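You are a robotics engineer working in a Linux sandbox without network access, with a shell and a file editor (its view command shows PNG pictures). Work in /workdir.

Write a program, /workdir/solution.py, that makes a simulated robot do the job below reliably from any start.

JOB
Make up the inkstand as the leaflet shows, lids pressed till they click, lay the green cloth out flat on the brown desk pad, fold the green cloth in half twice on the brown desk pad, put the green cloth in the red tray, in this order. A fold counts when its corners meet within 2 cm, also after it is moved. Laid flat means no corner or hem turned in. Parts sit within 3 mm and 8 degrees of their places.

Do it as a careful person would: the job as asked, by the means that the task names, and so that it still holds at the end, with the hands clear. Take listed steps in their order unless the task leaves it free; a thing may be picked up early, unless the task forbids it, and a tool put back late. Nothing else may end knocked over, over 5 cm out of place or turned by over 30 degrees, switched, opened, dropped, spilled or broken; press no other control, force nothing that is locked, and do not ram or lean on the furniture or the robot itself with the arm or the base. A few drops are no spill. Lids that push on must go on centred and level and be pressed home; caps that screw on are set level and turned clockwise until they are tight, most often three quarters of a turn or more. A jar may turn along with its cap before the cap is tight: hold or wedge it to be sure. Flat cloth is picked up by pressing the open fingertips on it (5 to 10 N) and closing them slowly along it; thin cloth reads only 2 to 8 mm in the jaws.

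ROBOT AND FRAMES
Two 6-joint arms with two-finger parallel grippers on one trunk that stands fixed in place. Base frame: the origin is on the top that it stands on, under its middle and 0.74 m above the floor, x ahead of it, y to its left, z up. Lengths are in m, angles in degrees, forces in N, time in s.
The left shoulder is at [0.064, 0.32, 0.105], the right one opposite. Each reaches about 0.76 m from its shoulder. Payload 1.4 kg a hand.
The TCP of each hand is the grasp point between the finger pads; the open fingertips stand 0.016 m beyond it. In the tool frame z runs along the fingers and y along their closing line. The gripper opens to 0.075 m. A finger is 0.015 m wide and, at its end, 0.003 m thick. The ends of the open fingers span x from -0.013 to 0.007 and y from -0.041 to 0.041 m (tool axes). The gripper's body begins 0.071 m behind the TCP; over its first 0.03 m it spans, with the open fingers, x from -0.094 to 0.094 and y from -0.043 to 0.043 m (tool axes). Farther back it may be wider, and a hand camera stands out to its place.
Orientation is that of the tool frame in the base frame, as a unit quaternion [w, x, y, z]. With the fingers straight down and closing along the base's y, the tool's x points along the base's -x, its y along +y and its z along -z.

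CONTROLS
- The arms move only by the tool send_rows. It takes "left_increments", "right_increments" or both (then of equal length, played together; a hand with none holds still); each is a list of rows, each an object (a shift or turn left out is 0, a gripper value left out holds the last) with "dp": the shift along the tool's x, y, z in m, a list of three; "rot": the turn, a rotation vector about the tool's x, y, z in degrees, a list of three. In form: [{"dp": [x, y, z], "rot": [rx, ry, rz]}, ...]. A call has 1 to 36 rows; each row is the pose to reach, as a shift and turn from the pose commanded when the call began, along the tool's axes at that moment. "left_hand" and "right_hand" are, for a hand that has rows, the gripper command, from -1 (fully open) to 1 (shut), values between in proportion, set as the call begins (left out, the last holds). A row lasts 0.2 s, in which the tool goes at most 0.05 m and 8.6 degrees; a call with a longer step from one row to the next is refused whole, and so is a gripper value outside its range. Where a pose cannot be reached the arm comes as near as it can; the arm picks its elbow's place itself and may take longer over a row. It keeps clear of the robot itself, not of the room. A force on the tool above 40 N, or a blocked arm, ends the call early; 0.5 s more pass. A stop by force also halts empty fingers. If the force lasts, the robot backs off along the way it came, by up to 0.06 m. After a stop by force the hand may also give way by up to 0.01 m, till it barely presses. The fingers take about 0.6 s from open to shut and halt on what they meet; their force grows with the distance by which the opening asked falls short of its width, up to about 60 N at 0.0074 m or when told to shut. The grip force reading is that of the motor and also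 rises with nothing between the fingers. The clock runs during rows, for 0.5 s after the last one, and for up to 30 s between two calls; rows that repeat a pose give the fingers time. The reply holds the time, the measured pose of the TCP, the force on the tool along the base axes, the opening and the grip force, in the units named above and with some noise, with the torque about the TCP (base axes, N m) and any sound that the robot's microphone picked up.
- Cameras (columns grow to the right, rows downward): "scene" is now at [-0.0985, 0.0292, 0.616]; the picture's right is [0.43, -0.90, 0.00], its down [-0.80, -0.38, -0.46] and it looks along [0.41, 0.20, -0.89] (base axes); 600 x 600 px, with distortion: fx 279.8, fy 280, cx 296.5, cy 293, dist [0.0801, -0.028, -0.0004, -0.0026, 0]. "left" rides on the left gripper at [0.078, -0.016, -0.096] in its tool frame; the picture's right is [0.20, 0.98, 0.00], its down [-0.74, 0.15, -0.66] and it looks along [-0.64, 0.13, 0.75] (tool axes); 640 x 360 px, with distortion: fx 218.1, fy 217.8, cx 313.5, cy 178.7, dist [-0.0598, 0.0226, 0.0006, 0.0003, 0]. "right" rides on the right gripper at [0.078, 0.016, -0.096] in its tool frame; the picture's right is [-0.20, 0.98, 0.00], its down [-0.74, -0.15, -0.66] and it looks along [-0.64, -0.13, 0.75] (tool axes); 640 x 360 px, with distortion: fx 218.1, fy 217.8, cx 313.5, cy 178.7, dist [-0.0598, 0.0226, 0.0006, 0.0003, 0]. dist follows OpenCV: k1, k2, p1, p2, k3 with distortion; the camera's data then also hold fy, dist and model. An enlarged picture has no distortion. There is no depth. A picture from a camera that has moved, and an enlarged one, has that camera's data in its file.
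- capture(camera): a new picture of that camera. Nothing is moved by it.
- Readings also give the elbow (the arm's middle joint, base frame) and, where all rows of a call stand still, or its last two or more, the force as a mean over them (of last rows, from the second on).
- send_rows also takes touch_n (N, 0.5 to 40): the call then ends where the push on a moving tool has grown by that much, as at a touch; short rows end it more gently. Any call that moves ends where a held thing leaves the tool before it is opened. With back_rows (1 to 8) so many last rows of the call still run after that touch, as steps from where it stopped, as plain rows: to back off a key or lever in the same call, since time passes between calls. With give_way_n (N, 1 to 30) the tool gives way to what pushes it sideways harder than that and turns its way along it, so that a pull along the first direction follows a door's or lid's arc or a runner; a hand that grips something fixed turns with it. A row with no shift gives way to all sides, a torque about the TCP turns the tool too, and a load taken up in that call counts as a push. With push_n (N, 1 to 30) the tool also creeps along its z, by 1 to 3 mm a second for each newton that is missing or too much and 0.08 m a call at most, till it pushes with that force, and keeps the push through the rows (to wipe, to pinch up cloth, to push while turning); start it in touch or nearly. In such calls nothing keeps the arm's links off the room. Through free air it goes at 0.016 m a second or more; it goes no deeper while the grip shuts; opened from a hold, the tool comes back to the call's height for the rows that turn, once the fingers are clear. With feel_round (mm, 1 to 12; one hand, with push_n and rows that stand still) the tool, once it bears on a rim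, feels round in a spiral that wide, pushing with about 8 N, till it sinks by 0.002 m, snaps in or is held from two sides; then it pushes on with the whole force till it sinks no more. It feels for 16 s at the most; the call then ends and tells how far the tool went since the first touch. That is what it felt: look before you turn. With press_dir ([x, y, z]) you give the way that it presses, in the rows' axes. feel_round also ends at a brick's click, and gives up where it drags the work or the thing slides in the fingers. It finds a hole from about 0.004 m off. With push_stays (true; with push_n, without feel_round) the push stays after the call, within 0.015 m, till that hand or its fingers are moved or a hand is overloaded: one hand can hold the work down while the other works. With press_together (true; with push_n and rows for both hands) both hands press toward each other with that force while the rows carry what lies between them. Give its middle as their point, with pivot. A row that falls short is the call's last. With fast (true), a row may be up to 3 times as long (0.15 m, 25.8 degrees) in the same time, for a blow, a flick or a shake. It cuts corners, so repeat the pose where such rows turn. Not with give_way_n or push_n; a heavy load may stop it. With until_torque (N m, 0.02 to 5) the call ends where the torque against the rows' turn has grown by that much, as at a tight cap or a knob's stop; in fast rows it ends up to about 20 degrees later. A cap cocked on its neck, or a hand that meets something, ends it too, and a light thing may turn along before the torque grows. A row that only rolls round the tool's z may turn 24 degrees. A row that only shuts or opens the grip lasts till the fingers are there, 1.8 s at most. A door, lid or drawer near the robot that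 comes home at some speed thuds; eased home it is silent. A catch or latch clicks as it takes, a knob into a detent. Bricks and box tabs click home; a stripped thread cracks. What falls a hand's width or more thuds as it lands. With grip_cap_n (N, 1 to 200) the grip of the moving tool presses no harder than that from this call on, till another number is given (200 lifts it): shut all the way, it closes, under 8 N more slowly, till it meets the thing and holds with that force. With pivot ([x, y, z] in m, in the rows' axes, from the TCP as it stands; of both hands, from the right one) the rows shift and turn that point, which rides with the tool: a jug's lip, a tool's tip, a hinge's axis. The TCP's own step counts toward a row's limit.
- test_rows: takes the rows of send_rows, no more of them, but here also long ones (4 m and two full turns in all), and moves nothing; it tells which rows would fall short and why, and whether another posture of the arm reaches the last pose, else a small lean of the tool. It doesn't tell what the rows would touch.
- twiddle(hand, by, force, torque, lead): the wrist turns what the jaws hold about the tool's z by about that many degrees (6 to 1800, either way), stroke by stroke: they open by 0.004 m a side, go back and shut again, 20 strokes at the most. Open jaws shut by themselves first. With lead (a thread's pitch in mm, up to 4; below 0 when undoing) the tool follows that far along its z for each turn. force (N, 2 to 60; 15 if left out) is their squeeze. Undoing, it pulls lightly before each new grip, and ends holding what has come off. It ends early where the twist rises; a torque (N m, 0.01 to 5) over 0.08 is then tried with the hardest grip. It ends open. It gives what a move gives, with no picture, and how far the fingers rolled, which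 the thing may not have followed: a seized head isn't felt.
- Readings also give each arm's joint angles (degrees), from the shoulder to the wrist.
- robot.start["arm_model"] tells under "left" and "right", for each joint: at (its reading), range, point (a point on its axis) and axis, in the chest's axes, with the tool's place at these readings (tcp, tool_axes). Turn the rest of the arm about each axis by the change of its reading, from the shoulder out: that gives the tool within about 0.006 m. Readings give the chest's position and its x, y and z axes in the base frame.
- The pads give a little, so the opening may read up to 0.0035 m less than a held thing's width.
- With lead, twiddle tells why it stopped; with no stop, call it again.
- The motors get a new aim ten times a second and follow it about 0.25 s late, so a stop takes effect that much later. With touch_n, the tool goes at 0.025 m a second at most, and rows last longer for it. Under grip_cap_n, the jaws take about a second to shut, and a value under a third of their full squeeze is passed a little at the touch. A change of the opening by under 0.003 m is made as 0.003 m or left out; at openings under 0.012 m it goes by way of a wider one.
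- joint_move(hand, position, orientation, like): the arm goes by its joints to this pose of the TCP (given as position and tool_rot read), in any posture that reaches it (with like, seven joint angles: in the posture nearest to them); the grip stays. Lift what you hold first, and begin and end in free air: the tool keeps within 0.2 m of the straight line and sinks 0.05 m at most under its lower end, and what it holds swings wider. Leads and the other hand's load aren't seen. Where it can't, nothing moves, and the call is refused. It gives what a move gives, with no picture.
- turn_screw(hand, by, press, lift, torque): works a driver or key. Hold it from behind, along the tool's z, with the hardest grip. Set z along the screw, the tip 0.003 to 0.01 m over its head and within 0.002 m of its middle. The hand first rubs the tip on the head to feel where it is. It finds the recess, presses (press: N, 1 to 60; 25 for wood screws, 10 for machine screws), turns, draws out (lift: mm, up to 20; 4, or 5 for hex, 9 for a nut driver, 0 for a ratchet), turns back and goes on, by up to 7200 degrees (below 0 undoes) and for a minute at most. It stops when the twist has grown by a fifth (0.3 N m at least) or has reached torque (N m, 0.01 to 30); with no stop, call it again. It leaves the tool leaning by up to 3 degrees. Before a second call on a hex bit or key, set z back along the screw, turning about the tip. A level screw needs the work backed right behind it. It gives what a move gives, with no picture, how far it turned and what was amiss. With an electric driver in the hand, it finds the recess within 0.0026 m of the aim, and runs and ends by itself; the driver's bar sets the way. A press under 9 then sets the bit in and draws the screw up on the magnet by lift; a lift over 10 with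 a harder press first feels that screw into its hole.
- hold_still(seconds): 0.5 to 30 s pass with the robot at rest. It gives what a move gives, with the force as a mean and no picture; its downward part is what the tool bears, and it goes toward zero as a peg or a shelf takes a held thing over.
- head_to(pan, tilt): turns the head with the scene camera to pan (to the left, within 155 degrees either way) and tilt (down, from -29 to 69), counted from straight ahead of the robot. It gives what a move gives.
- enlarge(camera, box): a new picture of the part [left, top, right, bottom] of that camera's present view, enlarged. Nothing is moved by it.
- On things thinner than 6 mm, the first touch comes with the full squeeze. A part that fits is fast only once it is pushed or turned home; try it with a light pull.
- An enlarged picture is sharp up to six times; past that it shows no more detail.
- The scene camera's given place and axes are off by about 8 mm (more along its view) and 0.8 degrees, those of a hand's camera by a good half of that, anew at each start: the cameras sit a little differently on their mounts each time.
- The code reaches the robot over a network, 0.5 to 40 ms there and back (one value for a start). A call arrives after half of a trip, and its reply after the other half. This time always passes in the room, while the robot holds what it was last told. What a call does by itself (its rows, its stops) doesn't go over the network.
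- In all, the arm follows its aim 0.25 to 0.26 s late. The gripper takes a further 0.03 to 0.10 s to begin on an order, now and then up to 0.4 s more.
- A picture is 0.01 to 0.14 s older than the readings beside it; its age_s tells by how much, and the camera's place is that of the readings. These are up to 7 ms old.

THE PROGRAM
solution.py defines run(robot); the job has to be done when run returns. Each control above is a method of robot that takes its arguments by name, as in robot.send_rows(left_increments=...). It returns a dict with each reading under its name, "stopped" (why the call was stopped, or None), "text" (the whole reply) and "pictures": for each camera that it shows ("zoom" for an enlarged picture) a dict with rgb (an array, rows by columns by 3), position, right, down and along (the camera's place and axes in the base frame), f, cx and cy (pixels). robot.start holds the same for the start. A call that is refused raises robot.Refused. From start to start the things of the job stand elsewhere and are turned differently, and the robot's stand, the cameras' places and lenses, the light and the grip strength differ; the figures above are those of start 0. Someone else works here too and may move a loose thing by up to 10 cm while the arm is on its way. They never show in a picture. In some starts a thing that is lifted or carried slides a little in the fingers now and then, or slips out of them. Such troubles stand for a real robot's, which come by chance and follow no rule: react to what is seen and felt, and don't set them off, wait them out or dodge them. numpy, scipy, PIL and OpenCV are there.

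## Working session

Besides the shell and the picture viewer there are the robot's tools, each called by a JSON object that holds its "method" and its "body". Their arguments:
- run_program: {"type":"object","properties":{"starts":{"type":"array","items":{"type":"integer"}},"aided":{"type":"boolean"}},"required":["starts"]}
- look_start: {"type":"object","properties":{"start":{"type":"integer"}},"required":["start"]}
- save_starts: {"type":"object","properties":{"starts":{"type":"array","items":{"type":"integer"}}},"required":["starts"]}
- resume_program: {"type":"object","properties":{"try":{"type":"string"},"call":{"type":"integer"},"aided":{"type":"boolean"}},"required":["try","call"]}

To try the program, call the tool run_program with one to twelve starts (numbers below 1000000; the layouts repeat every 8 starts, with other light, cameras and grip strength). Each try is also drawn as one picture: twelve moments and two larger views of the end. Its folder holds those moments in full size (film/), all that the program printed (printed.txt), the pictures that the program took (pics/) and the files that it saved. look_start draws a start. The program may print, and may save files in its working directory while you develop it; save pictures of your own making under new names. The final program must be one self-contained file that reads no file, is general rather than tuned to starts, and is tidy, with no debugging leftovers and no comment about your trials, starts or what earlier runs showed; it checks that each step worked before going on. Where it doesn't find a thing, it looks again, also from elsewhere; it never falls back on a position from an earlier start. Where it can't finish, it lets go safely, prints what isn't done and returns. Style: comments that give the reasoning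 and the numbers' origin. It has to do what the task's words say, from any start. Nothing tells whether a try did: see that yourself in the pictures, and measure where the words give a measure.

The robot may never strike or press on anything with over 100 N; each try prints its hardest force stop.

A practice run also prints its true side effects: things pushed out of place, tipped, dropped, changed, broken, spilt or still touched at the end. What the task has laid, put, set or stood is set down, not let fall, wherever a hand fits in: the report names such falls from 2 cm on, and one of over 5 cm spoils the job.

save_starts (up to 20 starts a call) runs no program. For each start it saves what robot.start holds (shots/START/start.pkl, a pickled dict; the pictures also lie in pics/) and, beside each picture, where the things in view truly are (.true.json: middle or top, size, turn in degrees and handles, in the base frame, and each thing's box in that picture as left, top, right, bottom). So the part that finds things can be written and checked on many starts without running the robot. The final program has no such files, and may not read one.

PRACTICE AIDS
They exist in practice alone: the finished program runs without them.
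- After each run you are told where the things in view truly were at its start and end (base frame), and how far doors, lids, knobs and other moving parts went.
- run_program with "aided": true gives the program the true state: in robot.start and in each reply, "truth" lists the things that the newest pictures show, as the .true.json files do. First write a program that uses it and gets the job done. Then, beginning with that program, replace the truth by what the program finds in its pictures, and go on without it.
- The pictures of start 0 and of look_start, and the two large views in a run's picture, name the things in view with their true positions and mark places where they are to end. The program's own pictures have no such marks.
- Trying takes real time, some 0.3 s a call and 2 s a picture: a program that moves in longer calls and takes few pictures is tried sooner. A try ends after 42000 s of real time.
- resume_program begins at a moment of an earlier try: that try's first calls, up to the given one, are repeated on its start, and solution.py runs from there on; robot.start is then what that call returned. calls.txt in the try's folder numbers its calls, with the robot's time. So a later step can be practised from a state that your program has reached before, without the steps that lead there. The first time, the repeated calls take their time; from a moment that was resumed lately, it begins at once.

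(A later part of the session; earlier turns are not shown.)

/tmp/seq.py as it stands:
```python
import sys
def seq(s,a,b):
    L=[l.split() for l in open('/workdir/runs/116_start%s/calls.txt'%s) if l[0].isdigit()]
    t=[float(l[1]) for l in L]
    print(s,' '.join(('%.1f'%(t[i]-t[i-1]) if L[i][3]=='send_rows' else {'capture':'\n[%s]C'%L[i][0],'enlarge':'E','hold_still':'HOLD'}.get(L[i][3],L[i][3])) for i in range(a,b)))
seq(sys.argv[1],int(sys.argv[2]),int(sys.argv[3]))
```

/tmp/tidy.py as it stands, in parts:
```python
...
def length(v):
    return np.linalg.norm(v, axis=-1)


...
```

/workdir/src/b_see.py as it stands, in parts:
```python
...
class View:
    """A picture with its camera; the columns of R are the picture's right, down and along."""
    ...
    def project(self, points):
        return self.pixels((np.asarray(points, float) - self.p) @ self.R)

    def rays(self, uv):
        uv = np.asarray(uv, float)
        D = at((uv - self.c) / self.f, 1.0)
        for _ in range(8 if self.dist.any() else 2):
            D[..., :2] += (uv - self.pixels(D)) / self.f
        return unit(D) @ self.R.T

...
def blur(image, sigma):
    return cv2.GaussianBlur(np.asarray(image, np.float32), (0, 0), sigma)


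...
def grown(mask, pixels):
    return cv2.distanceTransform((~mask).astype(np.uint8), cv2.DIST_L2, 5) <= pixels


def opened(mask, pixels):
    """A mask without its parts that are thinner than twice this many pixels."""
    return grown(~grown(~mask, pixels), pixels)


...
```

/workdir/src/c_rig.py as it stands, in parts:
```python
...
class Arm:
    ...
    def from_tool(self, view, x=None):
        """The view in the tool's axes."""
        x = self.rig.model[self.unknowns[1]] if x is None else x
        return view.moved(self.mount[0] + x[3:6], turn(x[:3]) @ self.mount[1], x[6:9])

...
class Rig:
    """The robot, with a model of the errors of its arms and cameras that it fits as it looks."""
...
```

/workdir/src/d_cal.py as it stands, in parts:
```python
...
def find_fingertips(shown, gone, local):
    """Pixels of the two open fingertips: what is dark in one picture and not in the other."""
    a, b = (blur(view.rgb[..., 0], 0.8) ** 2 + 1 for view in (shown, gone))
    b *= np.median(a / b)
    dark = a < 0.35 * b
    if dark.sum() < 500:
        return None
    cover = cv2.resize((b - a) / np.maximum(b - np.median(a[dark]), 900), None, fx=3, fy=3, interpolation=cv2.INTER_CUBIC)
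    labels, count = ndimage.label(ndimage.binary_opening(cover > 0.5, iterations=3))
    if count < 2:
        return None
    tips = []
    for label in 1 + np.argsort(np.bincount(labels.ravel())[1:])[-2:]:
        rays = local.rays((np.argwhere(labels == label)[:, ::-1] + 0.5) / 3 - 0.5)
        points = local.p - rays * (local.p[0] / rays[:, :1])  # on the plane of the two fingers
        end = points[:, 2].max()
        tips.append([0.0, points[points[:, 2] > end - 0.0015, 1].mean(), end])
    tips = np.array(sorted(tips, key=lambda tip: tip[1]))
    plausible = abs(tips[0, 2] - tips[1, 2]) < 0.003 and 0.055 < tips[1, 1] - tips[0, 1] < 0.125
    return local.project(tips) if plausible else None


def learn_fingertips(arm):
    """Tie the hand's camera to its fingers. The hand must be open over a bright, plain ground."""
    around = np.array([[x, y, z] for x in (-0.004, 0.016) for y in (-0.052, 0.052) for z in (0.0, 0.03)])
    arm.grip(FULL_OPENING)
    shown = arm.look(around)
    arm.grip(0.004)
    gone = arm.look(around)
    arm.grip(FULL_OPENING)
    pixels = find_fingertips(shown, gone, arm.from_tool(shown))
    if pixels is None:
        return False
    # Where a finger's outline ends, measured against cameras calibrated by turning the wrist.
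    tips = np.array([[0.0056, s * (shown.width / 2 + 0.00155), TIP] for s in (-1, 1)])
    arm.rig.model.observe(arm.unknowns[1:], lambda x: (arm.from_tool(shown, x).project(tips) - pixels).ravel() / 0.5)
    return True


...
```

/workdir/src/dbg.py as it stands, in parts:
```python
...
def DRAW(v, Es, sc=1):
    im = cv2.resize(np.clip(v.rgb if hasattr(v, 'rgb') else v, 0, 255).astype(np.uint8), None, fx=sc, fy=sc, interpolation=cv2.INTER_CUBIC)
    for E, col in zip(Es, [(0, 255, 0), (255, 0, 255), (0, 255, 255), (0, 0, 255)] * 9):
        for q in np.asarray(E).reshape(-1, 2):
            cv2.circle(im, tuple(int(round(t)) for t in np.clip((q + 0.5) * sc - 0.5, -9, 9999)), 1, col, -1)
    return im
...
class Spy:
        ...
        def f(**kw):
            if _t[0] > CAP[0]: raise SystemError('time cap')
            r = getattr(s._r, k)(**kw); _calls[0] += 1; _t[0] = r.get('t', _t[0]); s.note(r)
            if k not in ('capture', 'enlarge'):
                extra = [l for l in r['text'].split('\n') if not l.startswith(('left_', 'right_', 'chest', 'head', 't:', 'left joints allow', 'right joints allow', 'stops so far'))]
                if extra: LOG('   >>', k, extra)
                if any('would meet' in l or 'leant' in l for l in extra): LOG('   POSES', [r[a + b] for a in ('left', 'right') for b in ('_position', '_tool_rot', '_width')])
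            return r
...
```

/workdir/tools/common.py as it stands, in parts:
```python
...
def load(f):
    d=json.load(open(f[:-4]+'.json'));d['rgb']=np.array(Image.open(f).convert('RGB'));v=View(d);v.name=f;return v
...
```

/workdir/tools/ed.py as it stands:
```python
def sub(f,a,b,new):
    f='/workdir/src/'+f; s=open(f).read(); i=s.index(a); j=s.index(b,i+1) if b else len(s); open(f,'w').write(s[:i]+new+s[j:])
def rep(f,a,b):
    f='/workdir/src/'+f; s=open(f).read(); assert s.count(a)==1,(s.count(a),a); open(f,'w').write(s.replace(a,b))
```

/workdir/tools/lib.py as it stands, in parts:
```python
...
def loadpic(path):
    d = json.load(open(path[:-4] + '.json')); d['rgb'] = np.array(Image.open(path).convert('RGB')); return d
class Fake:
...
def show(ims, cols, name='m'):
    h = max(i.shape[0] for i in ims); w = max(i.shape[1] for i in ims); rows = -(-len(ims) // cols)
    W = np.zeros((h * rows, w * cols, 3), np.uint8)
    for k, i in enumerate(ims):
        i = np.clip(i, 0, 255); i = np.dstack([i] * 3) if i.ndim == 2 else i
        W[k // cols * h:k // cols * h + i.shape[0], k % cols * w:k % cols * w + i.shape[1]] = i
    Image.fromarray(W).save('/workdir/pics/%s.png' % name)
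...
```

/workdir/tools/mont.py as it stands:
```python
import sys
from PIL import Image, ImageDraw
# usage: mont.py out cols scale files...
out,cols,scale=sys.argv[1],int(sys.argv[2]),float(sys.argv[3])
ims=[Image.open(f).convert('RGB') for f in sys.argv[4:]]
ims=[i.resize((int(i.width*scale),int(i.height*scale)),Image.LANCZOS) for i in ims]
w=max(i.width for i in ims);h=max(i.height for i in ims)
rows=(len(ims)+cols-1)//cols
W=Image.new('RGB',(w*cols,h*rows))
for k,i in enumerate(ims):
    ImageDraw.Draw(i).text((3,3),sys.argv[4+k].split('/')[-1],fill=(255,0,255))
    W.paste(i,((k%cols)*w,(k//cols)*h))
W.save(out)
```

```bash
cd /workdir && sed -n '/^class EdgeFit/,/^def locate/p' src/b_see.py; sed -n '/^class Estimate/,/^# ---/p' src/*.py | head -70; python3 tools/mont.py pics/m.png 3 0.8 runs/117_start202/d00[2-8]_learn.jpg
```

```text
class EdgeFit:
    """Lays an outline that depends on some unknowns onto the edges of a picture.

    outline(x) gives the edge elements in pixels; x0 and cov say what is known of x beforehand.
    hidden is an image that is 1 where something else is known to be in front.
    """

    def __init__(self, view, outline, x0, cov, tint, hidden, strong):
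        self.view, self.outline, self.tint, self.hidden, self.strong = view, outline, tint, hidden, strong
        values, vectors = np.linalg.eigh(cov)
        self.x0, self.root = np.array(x0, float), vectors * np.sqrt(np.maximum(values, 1e-18))
        z = self.search()
        for reach in (6.0, 3.5, 2.5, 2.5):
            z = self.refine(z, reach)
        self.x, self.surprise = self.x0 + self.root @ z, float(length(z))
        self.found &= np.abs(self.misfit(self.x, True)) < 1.0
        self.count = int(self.found.sum())
        self.share = self.count / max(self.visible(outline(self.x)[:, 0]).sum(), 1)
        self.clarity = self.count * self.share ** 4

    def visible(self, uv):
        return self.view.inside(uv) & (sample(self.hidden, uv) < 0.5)

    def search(self):
        """Random search from coarse to fine, in units of the prior's standard deviations."""
        rng = np.random.default_rng(0)
        z, scale = np.zeros(len(self.x0)), 1.3
        while True:
            elements, J = jacobian(lambda w: self.outline(self.x0 + self.root @ w), z, np.full(len(z), 0.01))
            near = np.flatnonzero(self.view.inside(elements[:, 0], -40))
            if len(near) < 8:
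                return z
            near = near[::1 + len(near) // 160]
            elements, J = elements[near], J[near, 0]
            spread = scale * np.median(np.sqrt((J ** 2).sum((1, 2))))
            if spread < 2.5:
                return z
            soft = min(max(spread / 7, 1.0), 8.0)
            image, across = np.log(blur(self.view.rgb, soft) + 10), normals(elements) * 1.5 * soft
            tries = z + scale * rng.normal(size=(2500, len(z))) * (np.arange(2500) > 0)[:, None]
            uv = elements[:, 0] + ((tries - z) @ J.reshape(-1, len(z)).T).reshape(len(tries), -1, 2)
            tint = self.tint if self.tint.ndim == 1 else self.tint[near]
            rise = np.tanh(contrast(sample(image, uv + across) - sample(image, uv - across), tint) / self.strong)
            seen = self.visible(uv)
            score = (rise * seen).sum(1) / np.maximum(seen.sum(1), 0.8 * np.median(seen.sum(1)) + 1)
            # Keep only the part of the step that shows in the picture.
            flat, best = J.reshape(-1, len(z)), tries[score.argmax()]
            z = np.linalg.solve(flat.T @ flat + np.eye(len(z)) * len(flat) * (soft / 8) ** 2, flat.T @ (flat @ best))
            scale *= 0.45

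    def refine(self, z, reach):
        elements = self.outline(self.x0 + self.root @ z)
        self.points, self.across, self.found = find_edges(self.view, elements, self.tint, reach, self.strong / 10)
        self.found &= self.visible(self.points)
        for _ in range(3):
            r, J = jacobian(lambda w: self.misfit(self.x0 + self.root @ w), z, np.full(len(z), 0.001))
            weight = 1 / (1 + (r / (reach / 5)) ** 2) / 0.5 ** 2  # an edge is good to half a pixel
            self.information = J.T @ (J * weight[:, None]) + np.eye(len(z))
            z = z - np.linalg.solve(self.information, J.T @ (r * weight) + z)
        return z

    def misfit(self, x, everywhere=False):
        """Pixels between the outline and the edges found."""
        r = ((self.outline(x)[:, 0] - self.points) * self.across).sum(1)
        return r if everywhere else r[self.found]


def locate(view, outline, z, tint, strong, plan, yaws):
class Estimate:
    """Named groups of unknowns with priors, fitted to all observations by robust Gauss-Newton."""

    def __init__(self):
        self.slots, self.terms = {}, []
        self.x, self.prior, self.sd, self.cov = np.zeros(0), np.zeros(0), np.zeros(0), np.zeros((0, 0))

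    def add(self, name, value, sd):
        old, sd = len(self.x), np.asarray(sd, float)
        value = np.broadcast_to(value, sd.shape)
        self.slots[name] = np.arange(old, old + len(sd))
        self.x, self.prior, self.sd = np.r_[self.x, value], np.r_[self.prior, value], np.r_[self.sd, sd]
        cov = np.diag(self.sd ** 2)
        cov[:old, :old] = self.cov
        self.cov = cov

    def __getitem__(self, name):
        return self.x[self.slots[name]]

    def index(self, names):
        return np.concatenate([self.slots[name] for name in names])

    def belief(self, names):
        i = self.index(names)
        return self.x[i], self.cov[np.ix_(i, i)]

    def observe(self, names, residual):
        """Take in one more observation; residual gives its misfit in standard deviations."""
        self.terms.append((self.index(names), residual))
        for _ in range(12):
            H, g = np.diag(self.sd ** -2), (self.x - self.prior) * self.sd ** -2
            for i, term in self.terms:
                r, J = jacobian(term, self.x[i], self.sd[i] * 1e-3)
                weight = 1 / (1 + (r / max(1.5, 2 * np.median(np.abs(r)))) ** 2)
                H[np.ix_(i, i)] += J.T @ (J * weight[:, None])
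                g[i] += J.T @ (r * weight)
            self.cov = np.linalg.inv(H)
            step = self.cov @ g
            self.x = self.x - step
            if np.abs(step / self.sd).max() < 0.01:
                break


# ---------------------------------------------------------------- pictures
```

View /workdir/pics/m.png

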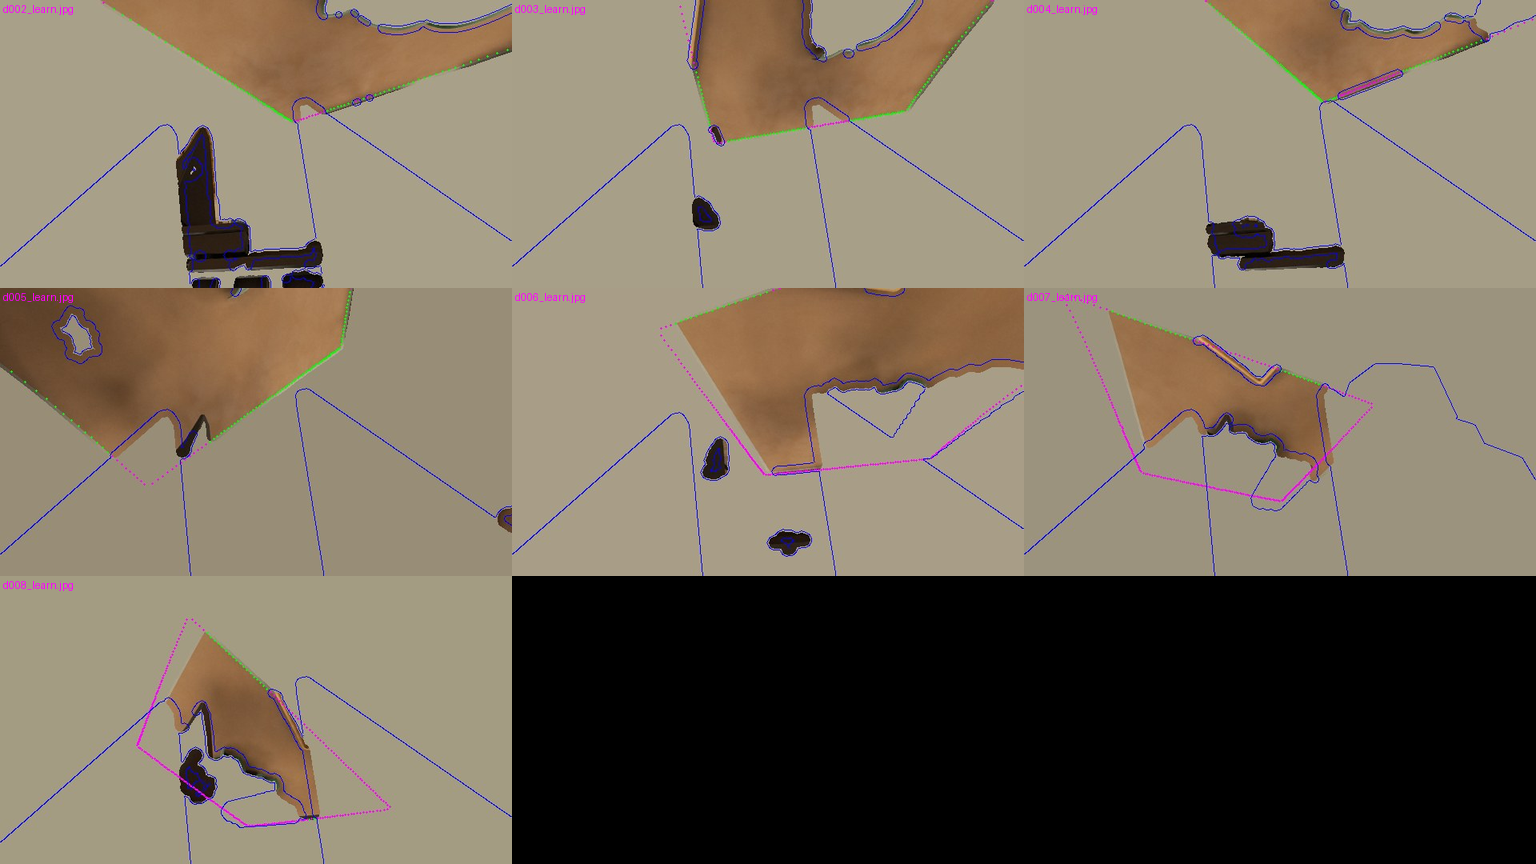

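```bash
cd /workdir; ls runs | sed 's/_.*//' | sort -n | uniq -c | tail -14 | tr '\n' ';'; echo; for d in runs/1[01][0-9]_*; do [ -f $d/pics/004_zoom.png ] && echo -n "${d#runs/} "; done; echo; for d in runs/*_start*; do [ -f $d/log.txt ] && grep -q "learn pad" $d/log.txt && echo "${d#runs/} $(grep 'learn pad' $d/log.txt | awk '{printf "%s ", $10}')"; done | awk '{n=0; for(i=2;i<=NF;i++) if($i<0.6) n++; t++; if(n>0) print} END{print t}' | tail -30
```

```text
      1 104;      1 105;      1 106;     12 107;      5 108;      5 109;      4 110;      4 111;      5 112;      6 113;      1 114;      1 115;     12 116;      6 117;
111_start74 111_start79 111_start84 111_start85 112_start74 112_start79 112_start80 112_start84 112_start85 113_start86 113_start87 113_start88 113_start89 113_start90 113_start91 116_start200 116_start201 116_start202 116_start203 116_start204 116_start205 116_start206 116_start207 116_start208 116_start209 116_start210 116_start211 117_start202 117_start204 117_start206 117_start207 117_start212 117_start213 
077_start27 0.84 0.69 0.55 0.97 1.00 1.00 0.99 0.86 0.86 1.00 1.00 
077_start28 0.64 0.59 0.60 0.96 1.00 0.78 1.00 0.84 0.83 1.00 0.98 1.00 
077_start29 0.80 0.71 0.54 0.96 1.02 0.99 1.00 0.77 0.59 1.00 0.87 0.49 
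077_start34 0.75 0.64 0.50 1.00 1.00 1.00 0.93 0.84 0.81 0.92 0.99 1.00 
078_start24 1.00 1.00 1.00 0.99 0.79 0.70 0.49 1.00 1.00 1.00 1.00 1.00 
078_start28 1.00 1.00 1.00 0.84 0.73 0.61 0.56 0.99 1.00 1.00 1.00 0.96 
088_start39 0.98 1.00 0.96 1.00 0.78 0.59 0.59 1.00 1.00 0.99 1.00 0.96 
088_start44 1.00 0.99 1.00 0.78 0.59 0.57 0.57 0.99 1.00 1.00 1.00 0.92 
095_start36 1.00 1.00 0.99 0.64 0.81 0.55 0.56 1.00 1.00 1.00 1.00 0.93 
095_start50 1.00 0.96 1.00 0.93 0.76 0.85 0.50 1.00 1.00 1.00 0.95 0.90 
095_start52 1.00 1.00 0.96 0.76 0.58 0.57 0.05 1.00 1.00 1.00 0.97 0.95 
096_start48 1.00 0.97 1.00 1.00 0.81 0.71 0.59 1.00 0.99 0.99 0.99 1.00 
096_start58 1.00 1.00 0.92 0.88 0.76 0.79 0.59 1.00 0.99 1.00 0.90 0.89 
096_start60 1.00 0.99 0.62 0.75 0.62 0.11 1.00 0.99 1.00 1.00 0.91 
101_start60 1.00 0.98 0.62 0.63 0.75 0.11 1.00 1.00 1.00 1.00 0.93 
101_start66 1.00 0.94 1.00 0.90 0.79 0.59 0.80 0.99 1.00 1.00 0.92 0.94 
107_start74 1.00 0.98 0.93 0.91 0.56 0.78 0.78 1.00 1.00 1.00 0.92 0.91 
107_start76 1.00 1.00 1.00 0.87 0.59 0.77 0.60 1.00 1.00 1.00 1.00 0.90 
107_start82 0.99 0.94 1.00 0.90 0.77 0.70 0.42 1.00 1.00 1.00 0.90 0.91 
108_start74 0.99 1.00 0.94 0.56 0.92 0.78 0.78 1.00 1.00 1.00 0.91 0.93 
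109_start74 0.98 1.00 0.93 0.93 0.56 0.77 0.79 1.00 1.00 1.00 0.94 0.91 
110_start74 0.98 1.00 0.93 0.57 0.91 0.79 0.66 1.00 1.00 1.00 0.91 0.93 
111_start74 0.99 0.93 1.00 0.56 0.91 0.68 0.78 1.00 1.00 1.00 0.92 0.93 
112_start74 0.98 1.00 0.94 0.91 0.55 0.77 0.76 1.00 1.00 1.00 0.92 0.93 
112_start84 0.99 0.84 0.75 1.00 0.59 0.51 1.00 1.00 1.00 1.00 0.92 
113_start90 0.99 0.88 1.00 0.91 0.93 0.55 0.10 1.00 0.93 1.00 0.94 0.97 
117_start202 1.00 0.91 0.93 0.92 0.18 0.20 0.25 1.00 0.94 1.00 0.95 0.90 
117_start204 1.00 1.00 0.99 0.93 0.59 0.55 0.02 1.00 1.00 1.00 0.99 0.90 
117_start212 1.00 1.00 1.00 0.90 0.73 0.58 0.60 1.00 1.00 1.00 1.00 0.91 
175
```

```bash
cd /workdir && cat > /tmp/ft.py <<'EOF'
exec(open('/workdir/tools/lib.py').read())
st=pickle.load(open('/workdir/runs/117_start202/mark_ink.pkl','rb'))['start']
ims=[]; data=[]
num=lambda f:int(f.split('/')[-1].split('_')[0])
for run in sorted(glob.glob('/workdir/runs/11[1-7]_*')):
    zs=[f for f in sorted(glob.glob(run+'/pics/*_zoom.png'),key=num) if num(f)<75 and Image.open(f).size!=(600,600)]
    if not os.path.exists(run+'/pics/004_zoom.png'): continue
    firstleft=min(num(f) for f in glob.glob(run+'/pics/*_right.png') if num(f)>0)
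    for a,b in zip(zs[::2],zs[1::2]):
        if num(b)-num(a)!=2: continue
        side='right' if num(a)<firstleft else 'left'
        rig=Rig(Fake(st)); arm=getattr(rig,side); A,B=View(loadpic(a)),View(loadpic(b)); local=arm.from_tool(A)
        px=find_fingertips(A,B,local); out=None
        if px is not None:
            r=local.rays(px); out=((local.p-r*(local.p[0]/r[:,:1]))[:,1:]*1000).round().ravel()
        print(run[-12:],side,num(a),out)
        if run[-3:] in('202','206') and side=='right': ims+=[cv2.resize(DRAW(A,[px] if px is not None else []),None,fx=.55,fy=.55),cv2.resize(B.rgb,None,fx=.55,fy=.55)]
show(ims,4)
EOF
python3 /tmp/ft.py | awk '{k=$1; $1=""; a[k]=a[k] " |" $0} END{for(k in a) print k a[k]}' | sort
```

```text
/111_start74 | right 15 [-40. 24. 43. 25.]
/111_start79 | right 15 [-43. 25. 46. 24.]
/111_start84 | right 15 [-38. 18. 45. 17.] | left 38 [-36. 14. 45. 15.]
/111_start85 | right 15 [-45. 32. 51. 33.]
/112_start74 | right 15 None | right 22 [-39. 24. 43. 25.]
/112_start79 | right 15 [-43. 25. 46. 24.]
/112_start80 | right 15 [-46. 30. 43. 29.]
/112_start84 | right 15 [-47. 18. 45. 17.] | left 38 [-36. 14. 45. 15.]
/112_start85 | right 15 [-45. 32. 51. 33.]
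/113_start86 | right 15 [-40. 23. 47. 23.]
/113_start87 | right 15 [-37. 11. 40. 11.]
/113_start88 | right 15 [-51. 13. 43. 13.]
/113_start89 | right 15 [-47. 33. 43. 34.]
/113_start90 | right 15 [-75. 19. 39. 17.] | left 40 [-41. 27. 49. 27.]
/113_start91 | right 15 [-53. 34. 42. 35.]
116_start200 | right 15 [-43. 20. 40. 20.] | left 38 [-36. 32. 50. 32.]
116_start201 | right 15 [-48. 26. 39. 26.]
116_start202 | right 15 [-79. 28. 44. 26.]
116_start203 | right 15 [-49. 22. 38. 22.]
116_start204 | right 15 [-47. 27. 36. 28.]
116_start205 | right 15 [-58. 30. 42. 30.]
116_start206 | right 15 None | right 22 [-79. 29. 41. 30.] | left 47 [-37. 17. 44. 17.]
116_start207 | right 15 [-38. 23. 44. 22.]
116_start208 | right 15 None | right 22 [-38. 28. 48. 28.]
116_start209 | right 15 [-44. 22. 37. 22.]
116_start210 | right 15 [-49. 25. 44. 25.]
116_start211 | right 15 [-40. 16. 48. 19.]
117_start202 | right 15 [-79. 28. 44. 26.]
117_start204 | right 15 [-47. 27. 36. 28.] | left 40 [-38. 24. 40. 24.]
117_start206 | right 15 None | right 22 None | right 29 [-42. 30. 47. 32.] | left 54 [-37. 17. 44. 17.]
117_start207 | right 15 [-38. 23. 44. 22.]
117_start212 | right 15 [-41. 17. 42. 16.]
117_start213 | right 15 [-39. 30. 44. 30.] | left 40 [-34. 13. 45. 14.]
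```

View /workdir/pics/m.png

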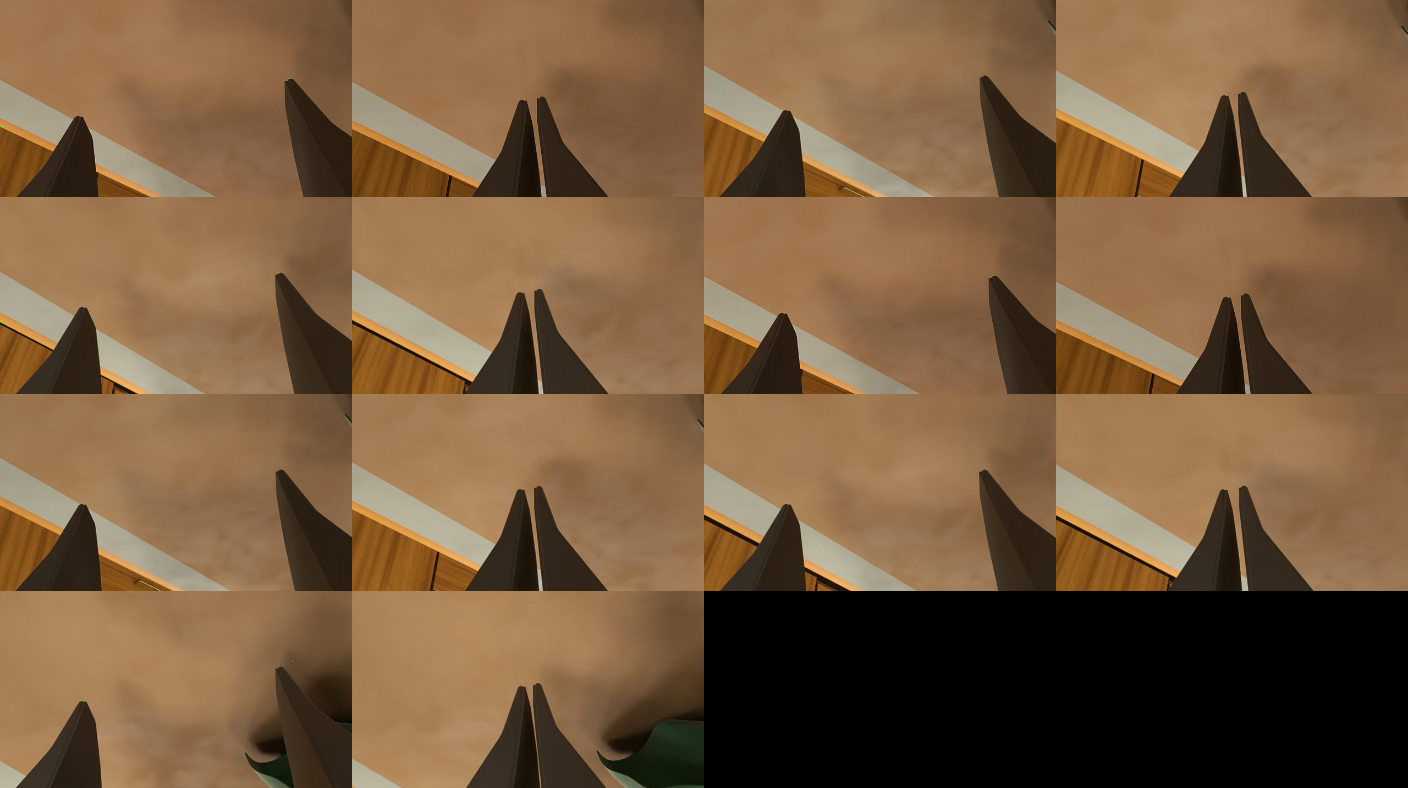

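```bash
cd /workdir && cat > /tmp/e.py <<'EOF'
exec(open('/workdir/tools/ed.py').read())
rep('d_cal.py','''    dark = a < 0.35 * b
    if dark.sum() < 500:
        return None
    cover = cv2.resize((b - a) / np.maximum(b - np.median(a[dark]), 900), None, fx=3, fy=3, interpolation=cv2.INTER_CUBIC)
''','''    dark = opened(a < 0.35 * b, 4)  # thin streaks are edges behind, which shift as the arm settles
    if dark.sum() < 500:
        return None
    cover = (b - a) / np.maximum(b - np.median(a[dark]), 900) * grown(dark, 5)
    cover = cv2.resize(cover, None, fx=3, fy=3, interpolation=cv2.INTER_CUBIC)
''')
EOF
python3 /tmp/e.py; grep -n "^def opened" -A6 src/b_see.py; sed -i "s/if run\[-3:\] in('202','206') and side=='right': ims+=.*/if px is not None: ims+=[DRAW(A,[px])[max(0,int(q[1])-25):int(q[1])+35,max(0,int(q[0])-30):int(q[0])+30] for q in px]/; s/show(ims,4)/show(ims,18)/; s/if num(b)-num(a)!=2: continue/if num(b)-num(a) not in (2,3): continue/" /tmp/ft.py; python3 /tmp/ft.py | awk '{k=$1; $1=""; a[k]=a[k] " |" $0} END{for(k in a) print k a[k]}' | sort; ls runs/116_start201/pics | grep png | sort -n | sed -n 9,22p | tr '\n' ' '
```

```text
76:def opened(mask, pixels):
77-    """A mask without its parts that are thinner than twice this many pixels."""
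78-    return grown(~grown(~mask, pixels), pixels)
79-
80-
81-def largest(mask, weight):
82-    labels, count = ndimage.label(mask)
/111_start74 | right 15 [-40. 24. 43. 25.] | left 40 [-41. 38. 50. 39.]
/111_start79 | right 15 [-43. 25. 46. 24.] | left 40 [-42. 23. 42. 22.]
/111_start84 | right 15 [-38. 18. 45. 17.] | left 38 [-36. 14. 45. 15.]
/111_start85 | right 15 [-45. 32. 51. 33.] | left 40 [-37. 26. 51. 27.]
/112_start74 | right 15 None | right 22 [-39. 24. 43. 25.] | left 47 [-41. 38. 50. 39.]
/112_start79 | right 15 [-43. 25. 46. 24.] | left 40 [-42. 23. 42. 22.]
/112_start80 | right 15 None | left 40 [-45. 23. 40. 23.]
/112_start84 | right 15 [-38. 18. 45. 17.] | left 38 [-36. 14. 45. 15.]
/112_start85 | right 15 [-45. 32. 51. 33.] | left 40 [-37. 26. 51. 27.]
/113_start86 | right 15 [-40. 23. 47. 23.] | left 40 [-41. 17. 39. 16.]
/113_start87 | right 15 [-37. 11. 40. 11.] | left 40 [-41. 24. 44. 24.]
/113_start88 | right 15 [-39. 13. 43. 13.] | left 40 [-49. 25. 38. 26.]
/113_start89 | right 15 [-47. 33. 43. 34.] | left 40 [-37. 31. 50. 33.]
/113_start90 | right 15 [-42. 17. 39. 17.] | left 40 [-41. 27. 49. 27.]
/113_start91 | right 15 [-53. 34. 42. 35.] | left 40 [-37. 23. 42. 24.]
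116_start200 | right 15 [-43. 20. 40. 20.] | left 38 [-36. 32. 50. 32.]
116_start201 | right 15 [-48. 26. 39. 26.] | left 40 [-37. 39. 52. 38.]
116_start202 | right 15 [-43. 26. 44. 26.] | left 40 [-35. 21. 49. 21.]
116_start203 | right 15 [-49. 22. 38. 22.] | left 40 [-42. 23. 45. 23.]
116_start204 | right 15 [-47. 27. 36. 28.] | left 40 [-38. 24. 40. 24.]
116_start205 | right 15 [-58. 30. 42. 30.] | left 40 [-44. 20. 36. 20.]
116_start206 | right 15 [-42. 30. 41. 30.] | right 22 None | left 47 [-37. 17. 44. 17.]
116_start207 | right 15 [-38. 23. 44. 22.] | left 40 [-38. 20. 44. 21.]
116_start208 | right 15 None | right 22 [-38. 28. 48. 28.] | left 47 [-38. 22. 43. 22.]
116_start209 | right 15 [-44. 22. 37. 22.] | left 40 [-41. 20. 42. 20.]
116_start210 | right 15 [-49. 25. 44. 25.] | left 40 [-45. 18. 40. 18.]
116_start211 | right 15 [-40. 16. 48. 19.] | left 40 [-43. 14. 41. 14.]
117_start202 | right 15 [-43. 26. 44. 26.] | left 40 [-35. 21. 49. 21.]
117_start204 | right 15 [-47. 27. 36. 28.] | left 40 [-38. 24. 40. 24.]
117_start206 | right 15 [-42. 30. 41. 30.] | right 22 None | right 29 None | left 54 [-37. 17. 44. 17.]
117_start207 | right 15 [-38. 23. 44. 22.] | left 40 [-38. 20. 44. 21.]
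117_start212 | right 15 [-41. 17. 42. 16.] | left 40 [-37. 27. 46. 27.]
117_start213 | right 15 [-39. 30. 44. 30.] | left 40 [-34. 13. 45. 14.]
011_zoom.png 015_zoom.png 017_zoom.png 021_right.png 023_right.png 025_right.png 028_right.png 030_right.png 033_right.png 035_right.png 040_zoom.png 043_zoom.png 047_left.png 049_left.png 
```

```bash
cd /workdir && cat > /tmp/ft2.py <<'EOF'
exec(open('/workdir/tools/lib.py').read())
st=pickle.load(open('/workdir/runs/117_start202/mark_ink.pkl','rb'))['start']
ims=[]
for run,n in [('112_start74',15),('112_start80',15),('116_start205',15),('116_start206',22),('116_start208',15),('116_start211',15),('117_start206',29),('113_start91',15)]:
    A,B=[View(loadpic('/workdir/runs/%s/pics/%03d_zoom.png'%(run,k))) for k in (n,n+2)]
    rig=Rig(Fake(st)); local=rig.right.from_tool(A); px=find_fingertips(A,B,local)
    a, b = (blur(view.rgb[..., 0], 0.8) ** 2 + 1 for view in (A, B)); b *= np.median(a / b); dark = opened(a < 0.35 * b, 4)
    cover = (b - a) / np.maximum(b - np.median(a[dark]), 900) * grown(dark, 5)
    im=A.rgb.copy(); im[cover>0.5]+=[0,0,160]; im[dark]+=[90,0,0]; im=np.ascontiguousarray(np.clip(im,0,255).astype(np.uint8))
    for q in (px if px is not None else []): cv2.circle(im,tuple(int(t) for t in q),4,(0,255,0),1)
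    ims+=[cv2.resize(im,None,fx=.7,fy=.7)]
show(ims,3)
EOF
python3 /tmp/ft2.py
```

```text
(no output)
```

View /workdir/pics/m.png

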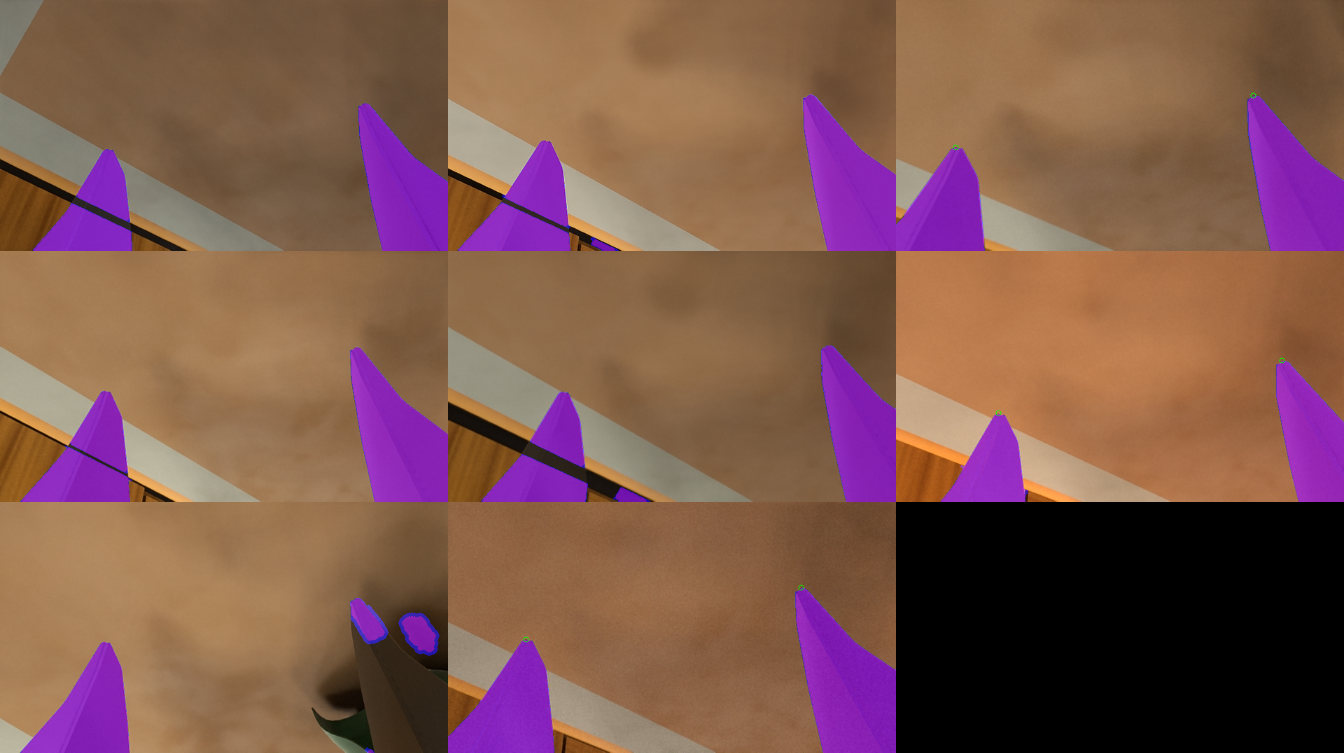

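```bash
cd /workdir && cat > /tmp/e.py <<'EOF'
exec(open('/workdir/tools/ed.py').read())
sub('d_cal.py','    labels, count = ndimage.label(ndimage.binary_opening(cover','def learn_fingertips','''    labels, ends = ndimage.label(ndimage.binary_opening(cover > 0.5, iterations=3))[0], []
    for label in 1 + np.argsort(np.bincount(labels.ravel())[1:])[-4:]:  # something black behind may cut a finger in two
        rays = local.rays((np.argwhere(labels == label)[:, ::-1] + 0.5) / 3 - 0.5)
        points = local.p - rays * (local.p[0] / rays[:, :1])  # on the plane of the two fingers
        end = points[:, 2].max()
        ends.append([0.0, points[points[:, 2] > end - 0.0015, 1].mean(), end])

    def oddness(pair):  # with the camera's errors, the tips seem 77 to 100 mm apart and level within 3 mm
        return length((pair[1] - pair[0] - [0, 0.087, 0]) / [1, 0.02, 0.004])

    pairs = [pair for pair in map(np.array, itertools.permutations(ends, 2)) if oddness(pair) < 1 and pair[0, 2] > 0]
    return local.project(min(pairs, key=oddness)) if pairs else None


''')
EOF
cat tools/ed.py; python3 /tmp/e.py; grep -n "def learn_fingertips" -B3 -A1 src/d_cal.py; python3 /tmp/ft.py | grep -c None;  python3 /tmp/ft.py | grep -E "start(74|80|206|208) right"; cp pics/m.png pics/tips.png
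python3 /tmp/seq.py 205 118 160; ls runs/116_start205/pics | grep png | sort -n | sed -n 55,82p | tr '\n' ' '; ls runs/116_start204/pics | grep zoom.png | sort -n | tail -12 | tr '\n' ' '
```

```text
def sub(f,a,b,new):
    f='/workdir/src/'+f; s=open(f).read(); i=s.index(a); j=s.index(b,i+1) if b else len(s); open(f,'w').write(s[:i]+new+s[j:])
def rep(f,a,b):
    f='/workdir/src/'+f; s=open(f).read(); assert s.count(a)==1,(s.count(a),a); open(f,'w').write(s.replace(a,b))
30-    return local.project(min(pairs, key=oddness)) if pairs else None
31-
32-
33:def learn_fingertips(arm):
34-    """Tie the hand's camera to its fingers. The hand must be open over a bright, plain ground."""
0
/111_start74 right 15 [-40.  24.  43.  25.]
/112_start74 right 15 [-40.  24.  43.  25.]
/112_start74 right 22 [-39.  24.  43.  25.]
/112_start80 right 15 [-46.  30.  43.  29.]
116_start206 right 15 [-42.  30.  41.  30.]
116_start206 right 22 [-42.  30.  41.  30.]
116_start208 right 15 [-39.  28.  48.  28.]
116_start208 right 22 [-38.  28.  48.  28.]
117_start206 right 15 [-42.  30.  41.  30.]
117_start206 right 22 [-42.  30.  41.  30.]
117_start206 right 29 [-42.  30.  41.  30.]
205 2.1 3.0 
[121]C 1.2 E 1.8 1.3 1.1 2.0 1.9 1.5 1.6 1.3 2.2 4.2 
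[134]C 3.4 
[136]C 1.9 
[138]C 5.3 
[140]C 3.3 1.9 2.0 2.8 
[145]C 2.1 
[147]C 2.5 
[149]C 4.2 
[151]C 2.2 
[153]C 4.0 
[155]C 4.1 
[157]C 5.3 
[159]C 3.4
184_left.png 186_left.png 188_left.png 191_left.png 193_left.png 195_zoom.png 196_scene.png 197_zoom.png 204_left.png 207_left.png 209_left.png 211_left.png 213_left.png 215_left.png 218_left.png 220_left.png 222_left.png 224_zoom.png 225_scene.png 226_zoom.png 233_left.png 235_left.png 238_left.png 240_left.png 242_left.png 244_left.png 246_left.png 249_left.png 1323_zoom.png 1331_zoom.png 1347_zoom.png 1349_zoom.png 1364_zoom.png 1374_zoom.png 1377_zoom.png 1380_zoom.png 1388_zoom.png 1403_zoom.png 1418_zoom.png 1439_zoom.png 
```

```bash
cd /workdir && P=runs/116_start205/pics; L=$(ls $P | grep -E "left.png|zoom.png" | sort -n | awk -F_ '$1>=160 && $1<=197' | sed "s#^#$P/#"); echo $L | sed "s#$P/##g"; python3 tools/mont.py pics/m.png 4 0.6 $(echo $L | tr ' ' '\n' | head -12); Q=runs/116_start204/pics; python3 tools/mont.py pics/m2.png 4 0.55 $Q/{1331,1349,1364,1377,1388,1403,1418,1439}_zoom.png
```

```text
162_left.png 165_left.png 167_left.png 169_left.png 175_left.png 177_left.png 179_left.png 182_left.png 184_left.png 186_left.png 188_left.png 191_left.png 193_left.png 195_zoom.png 197_zoom.png
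```

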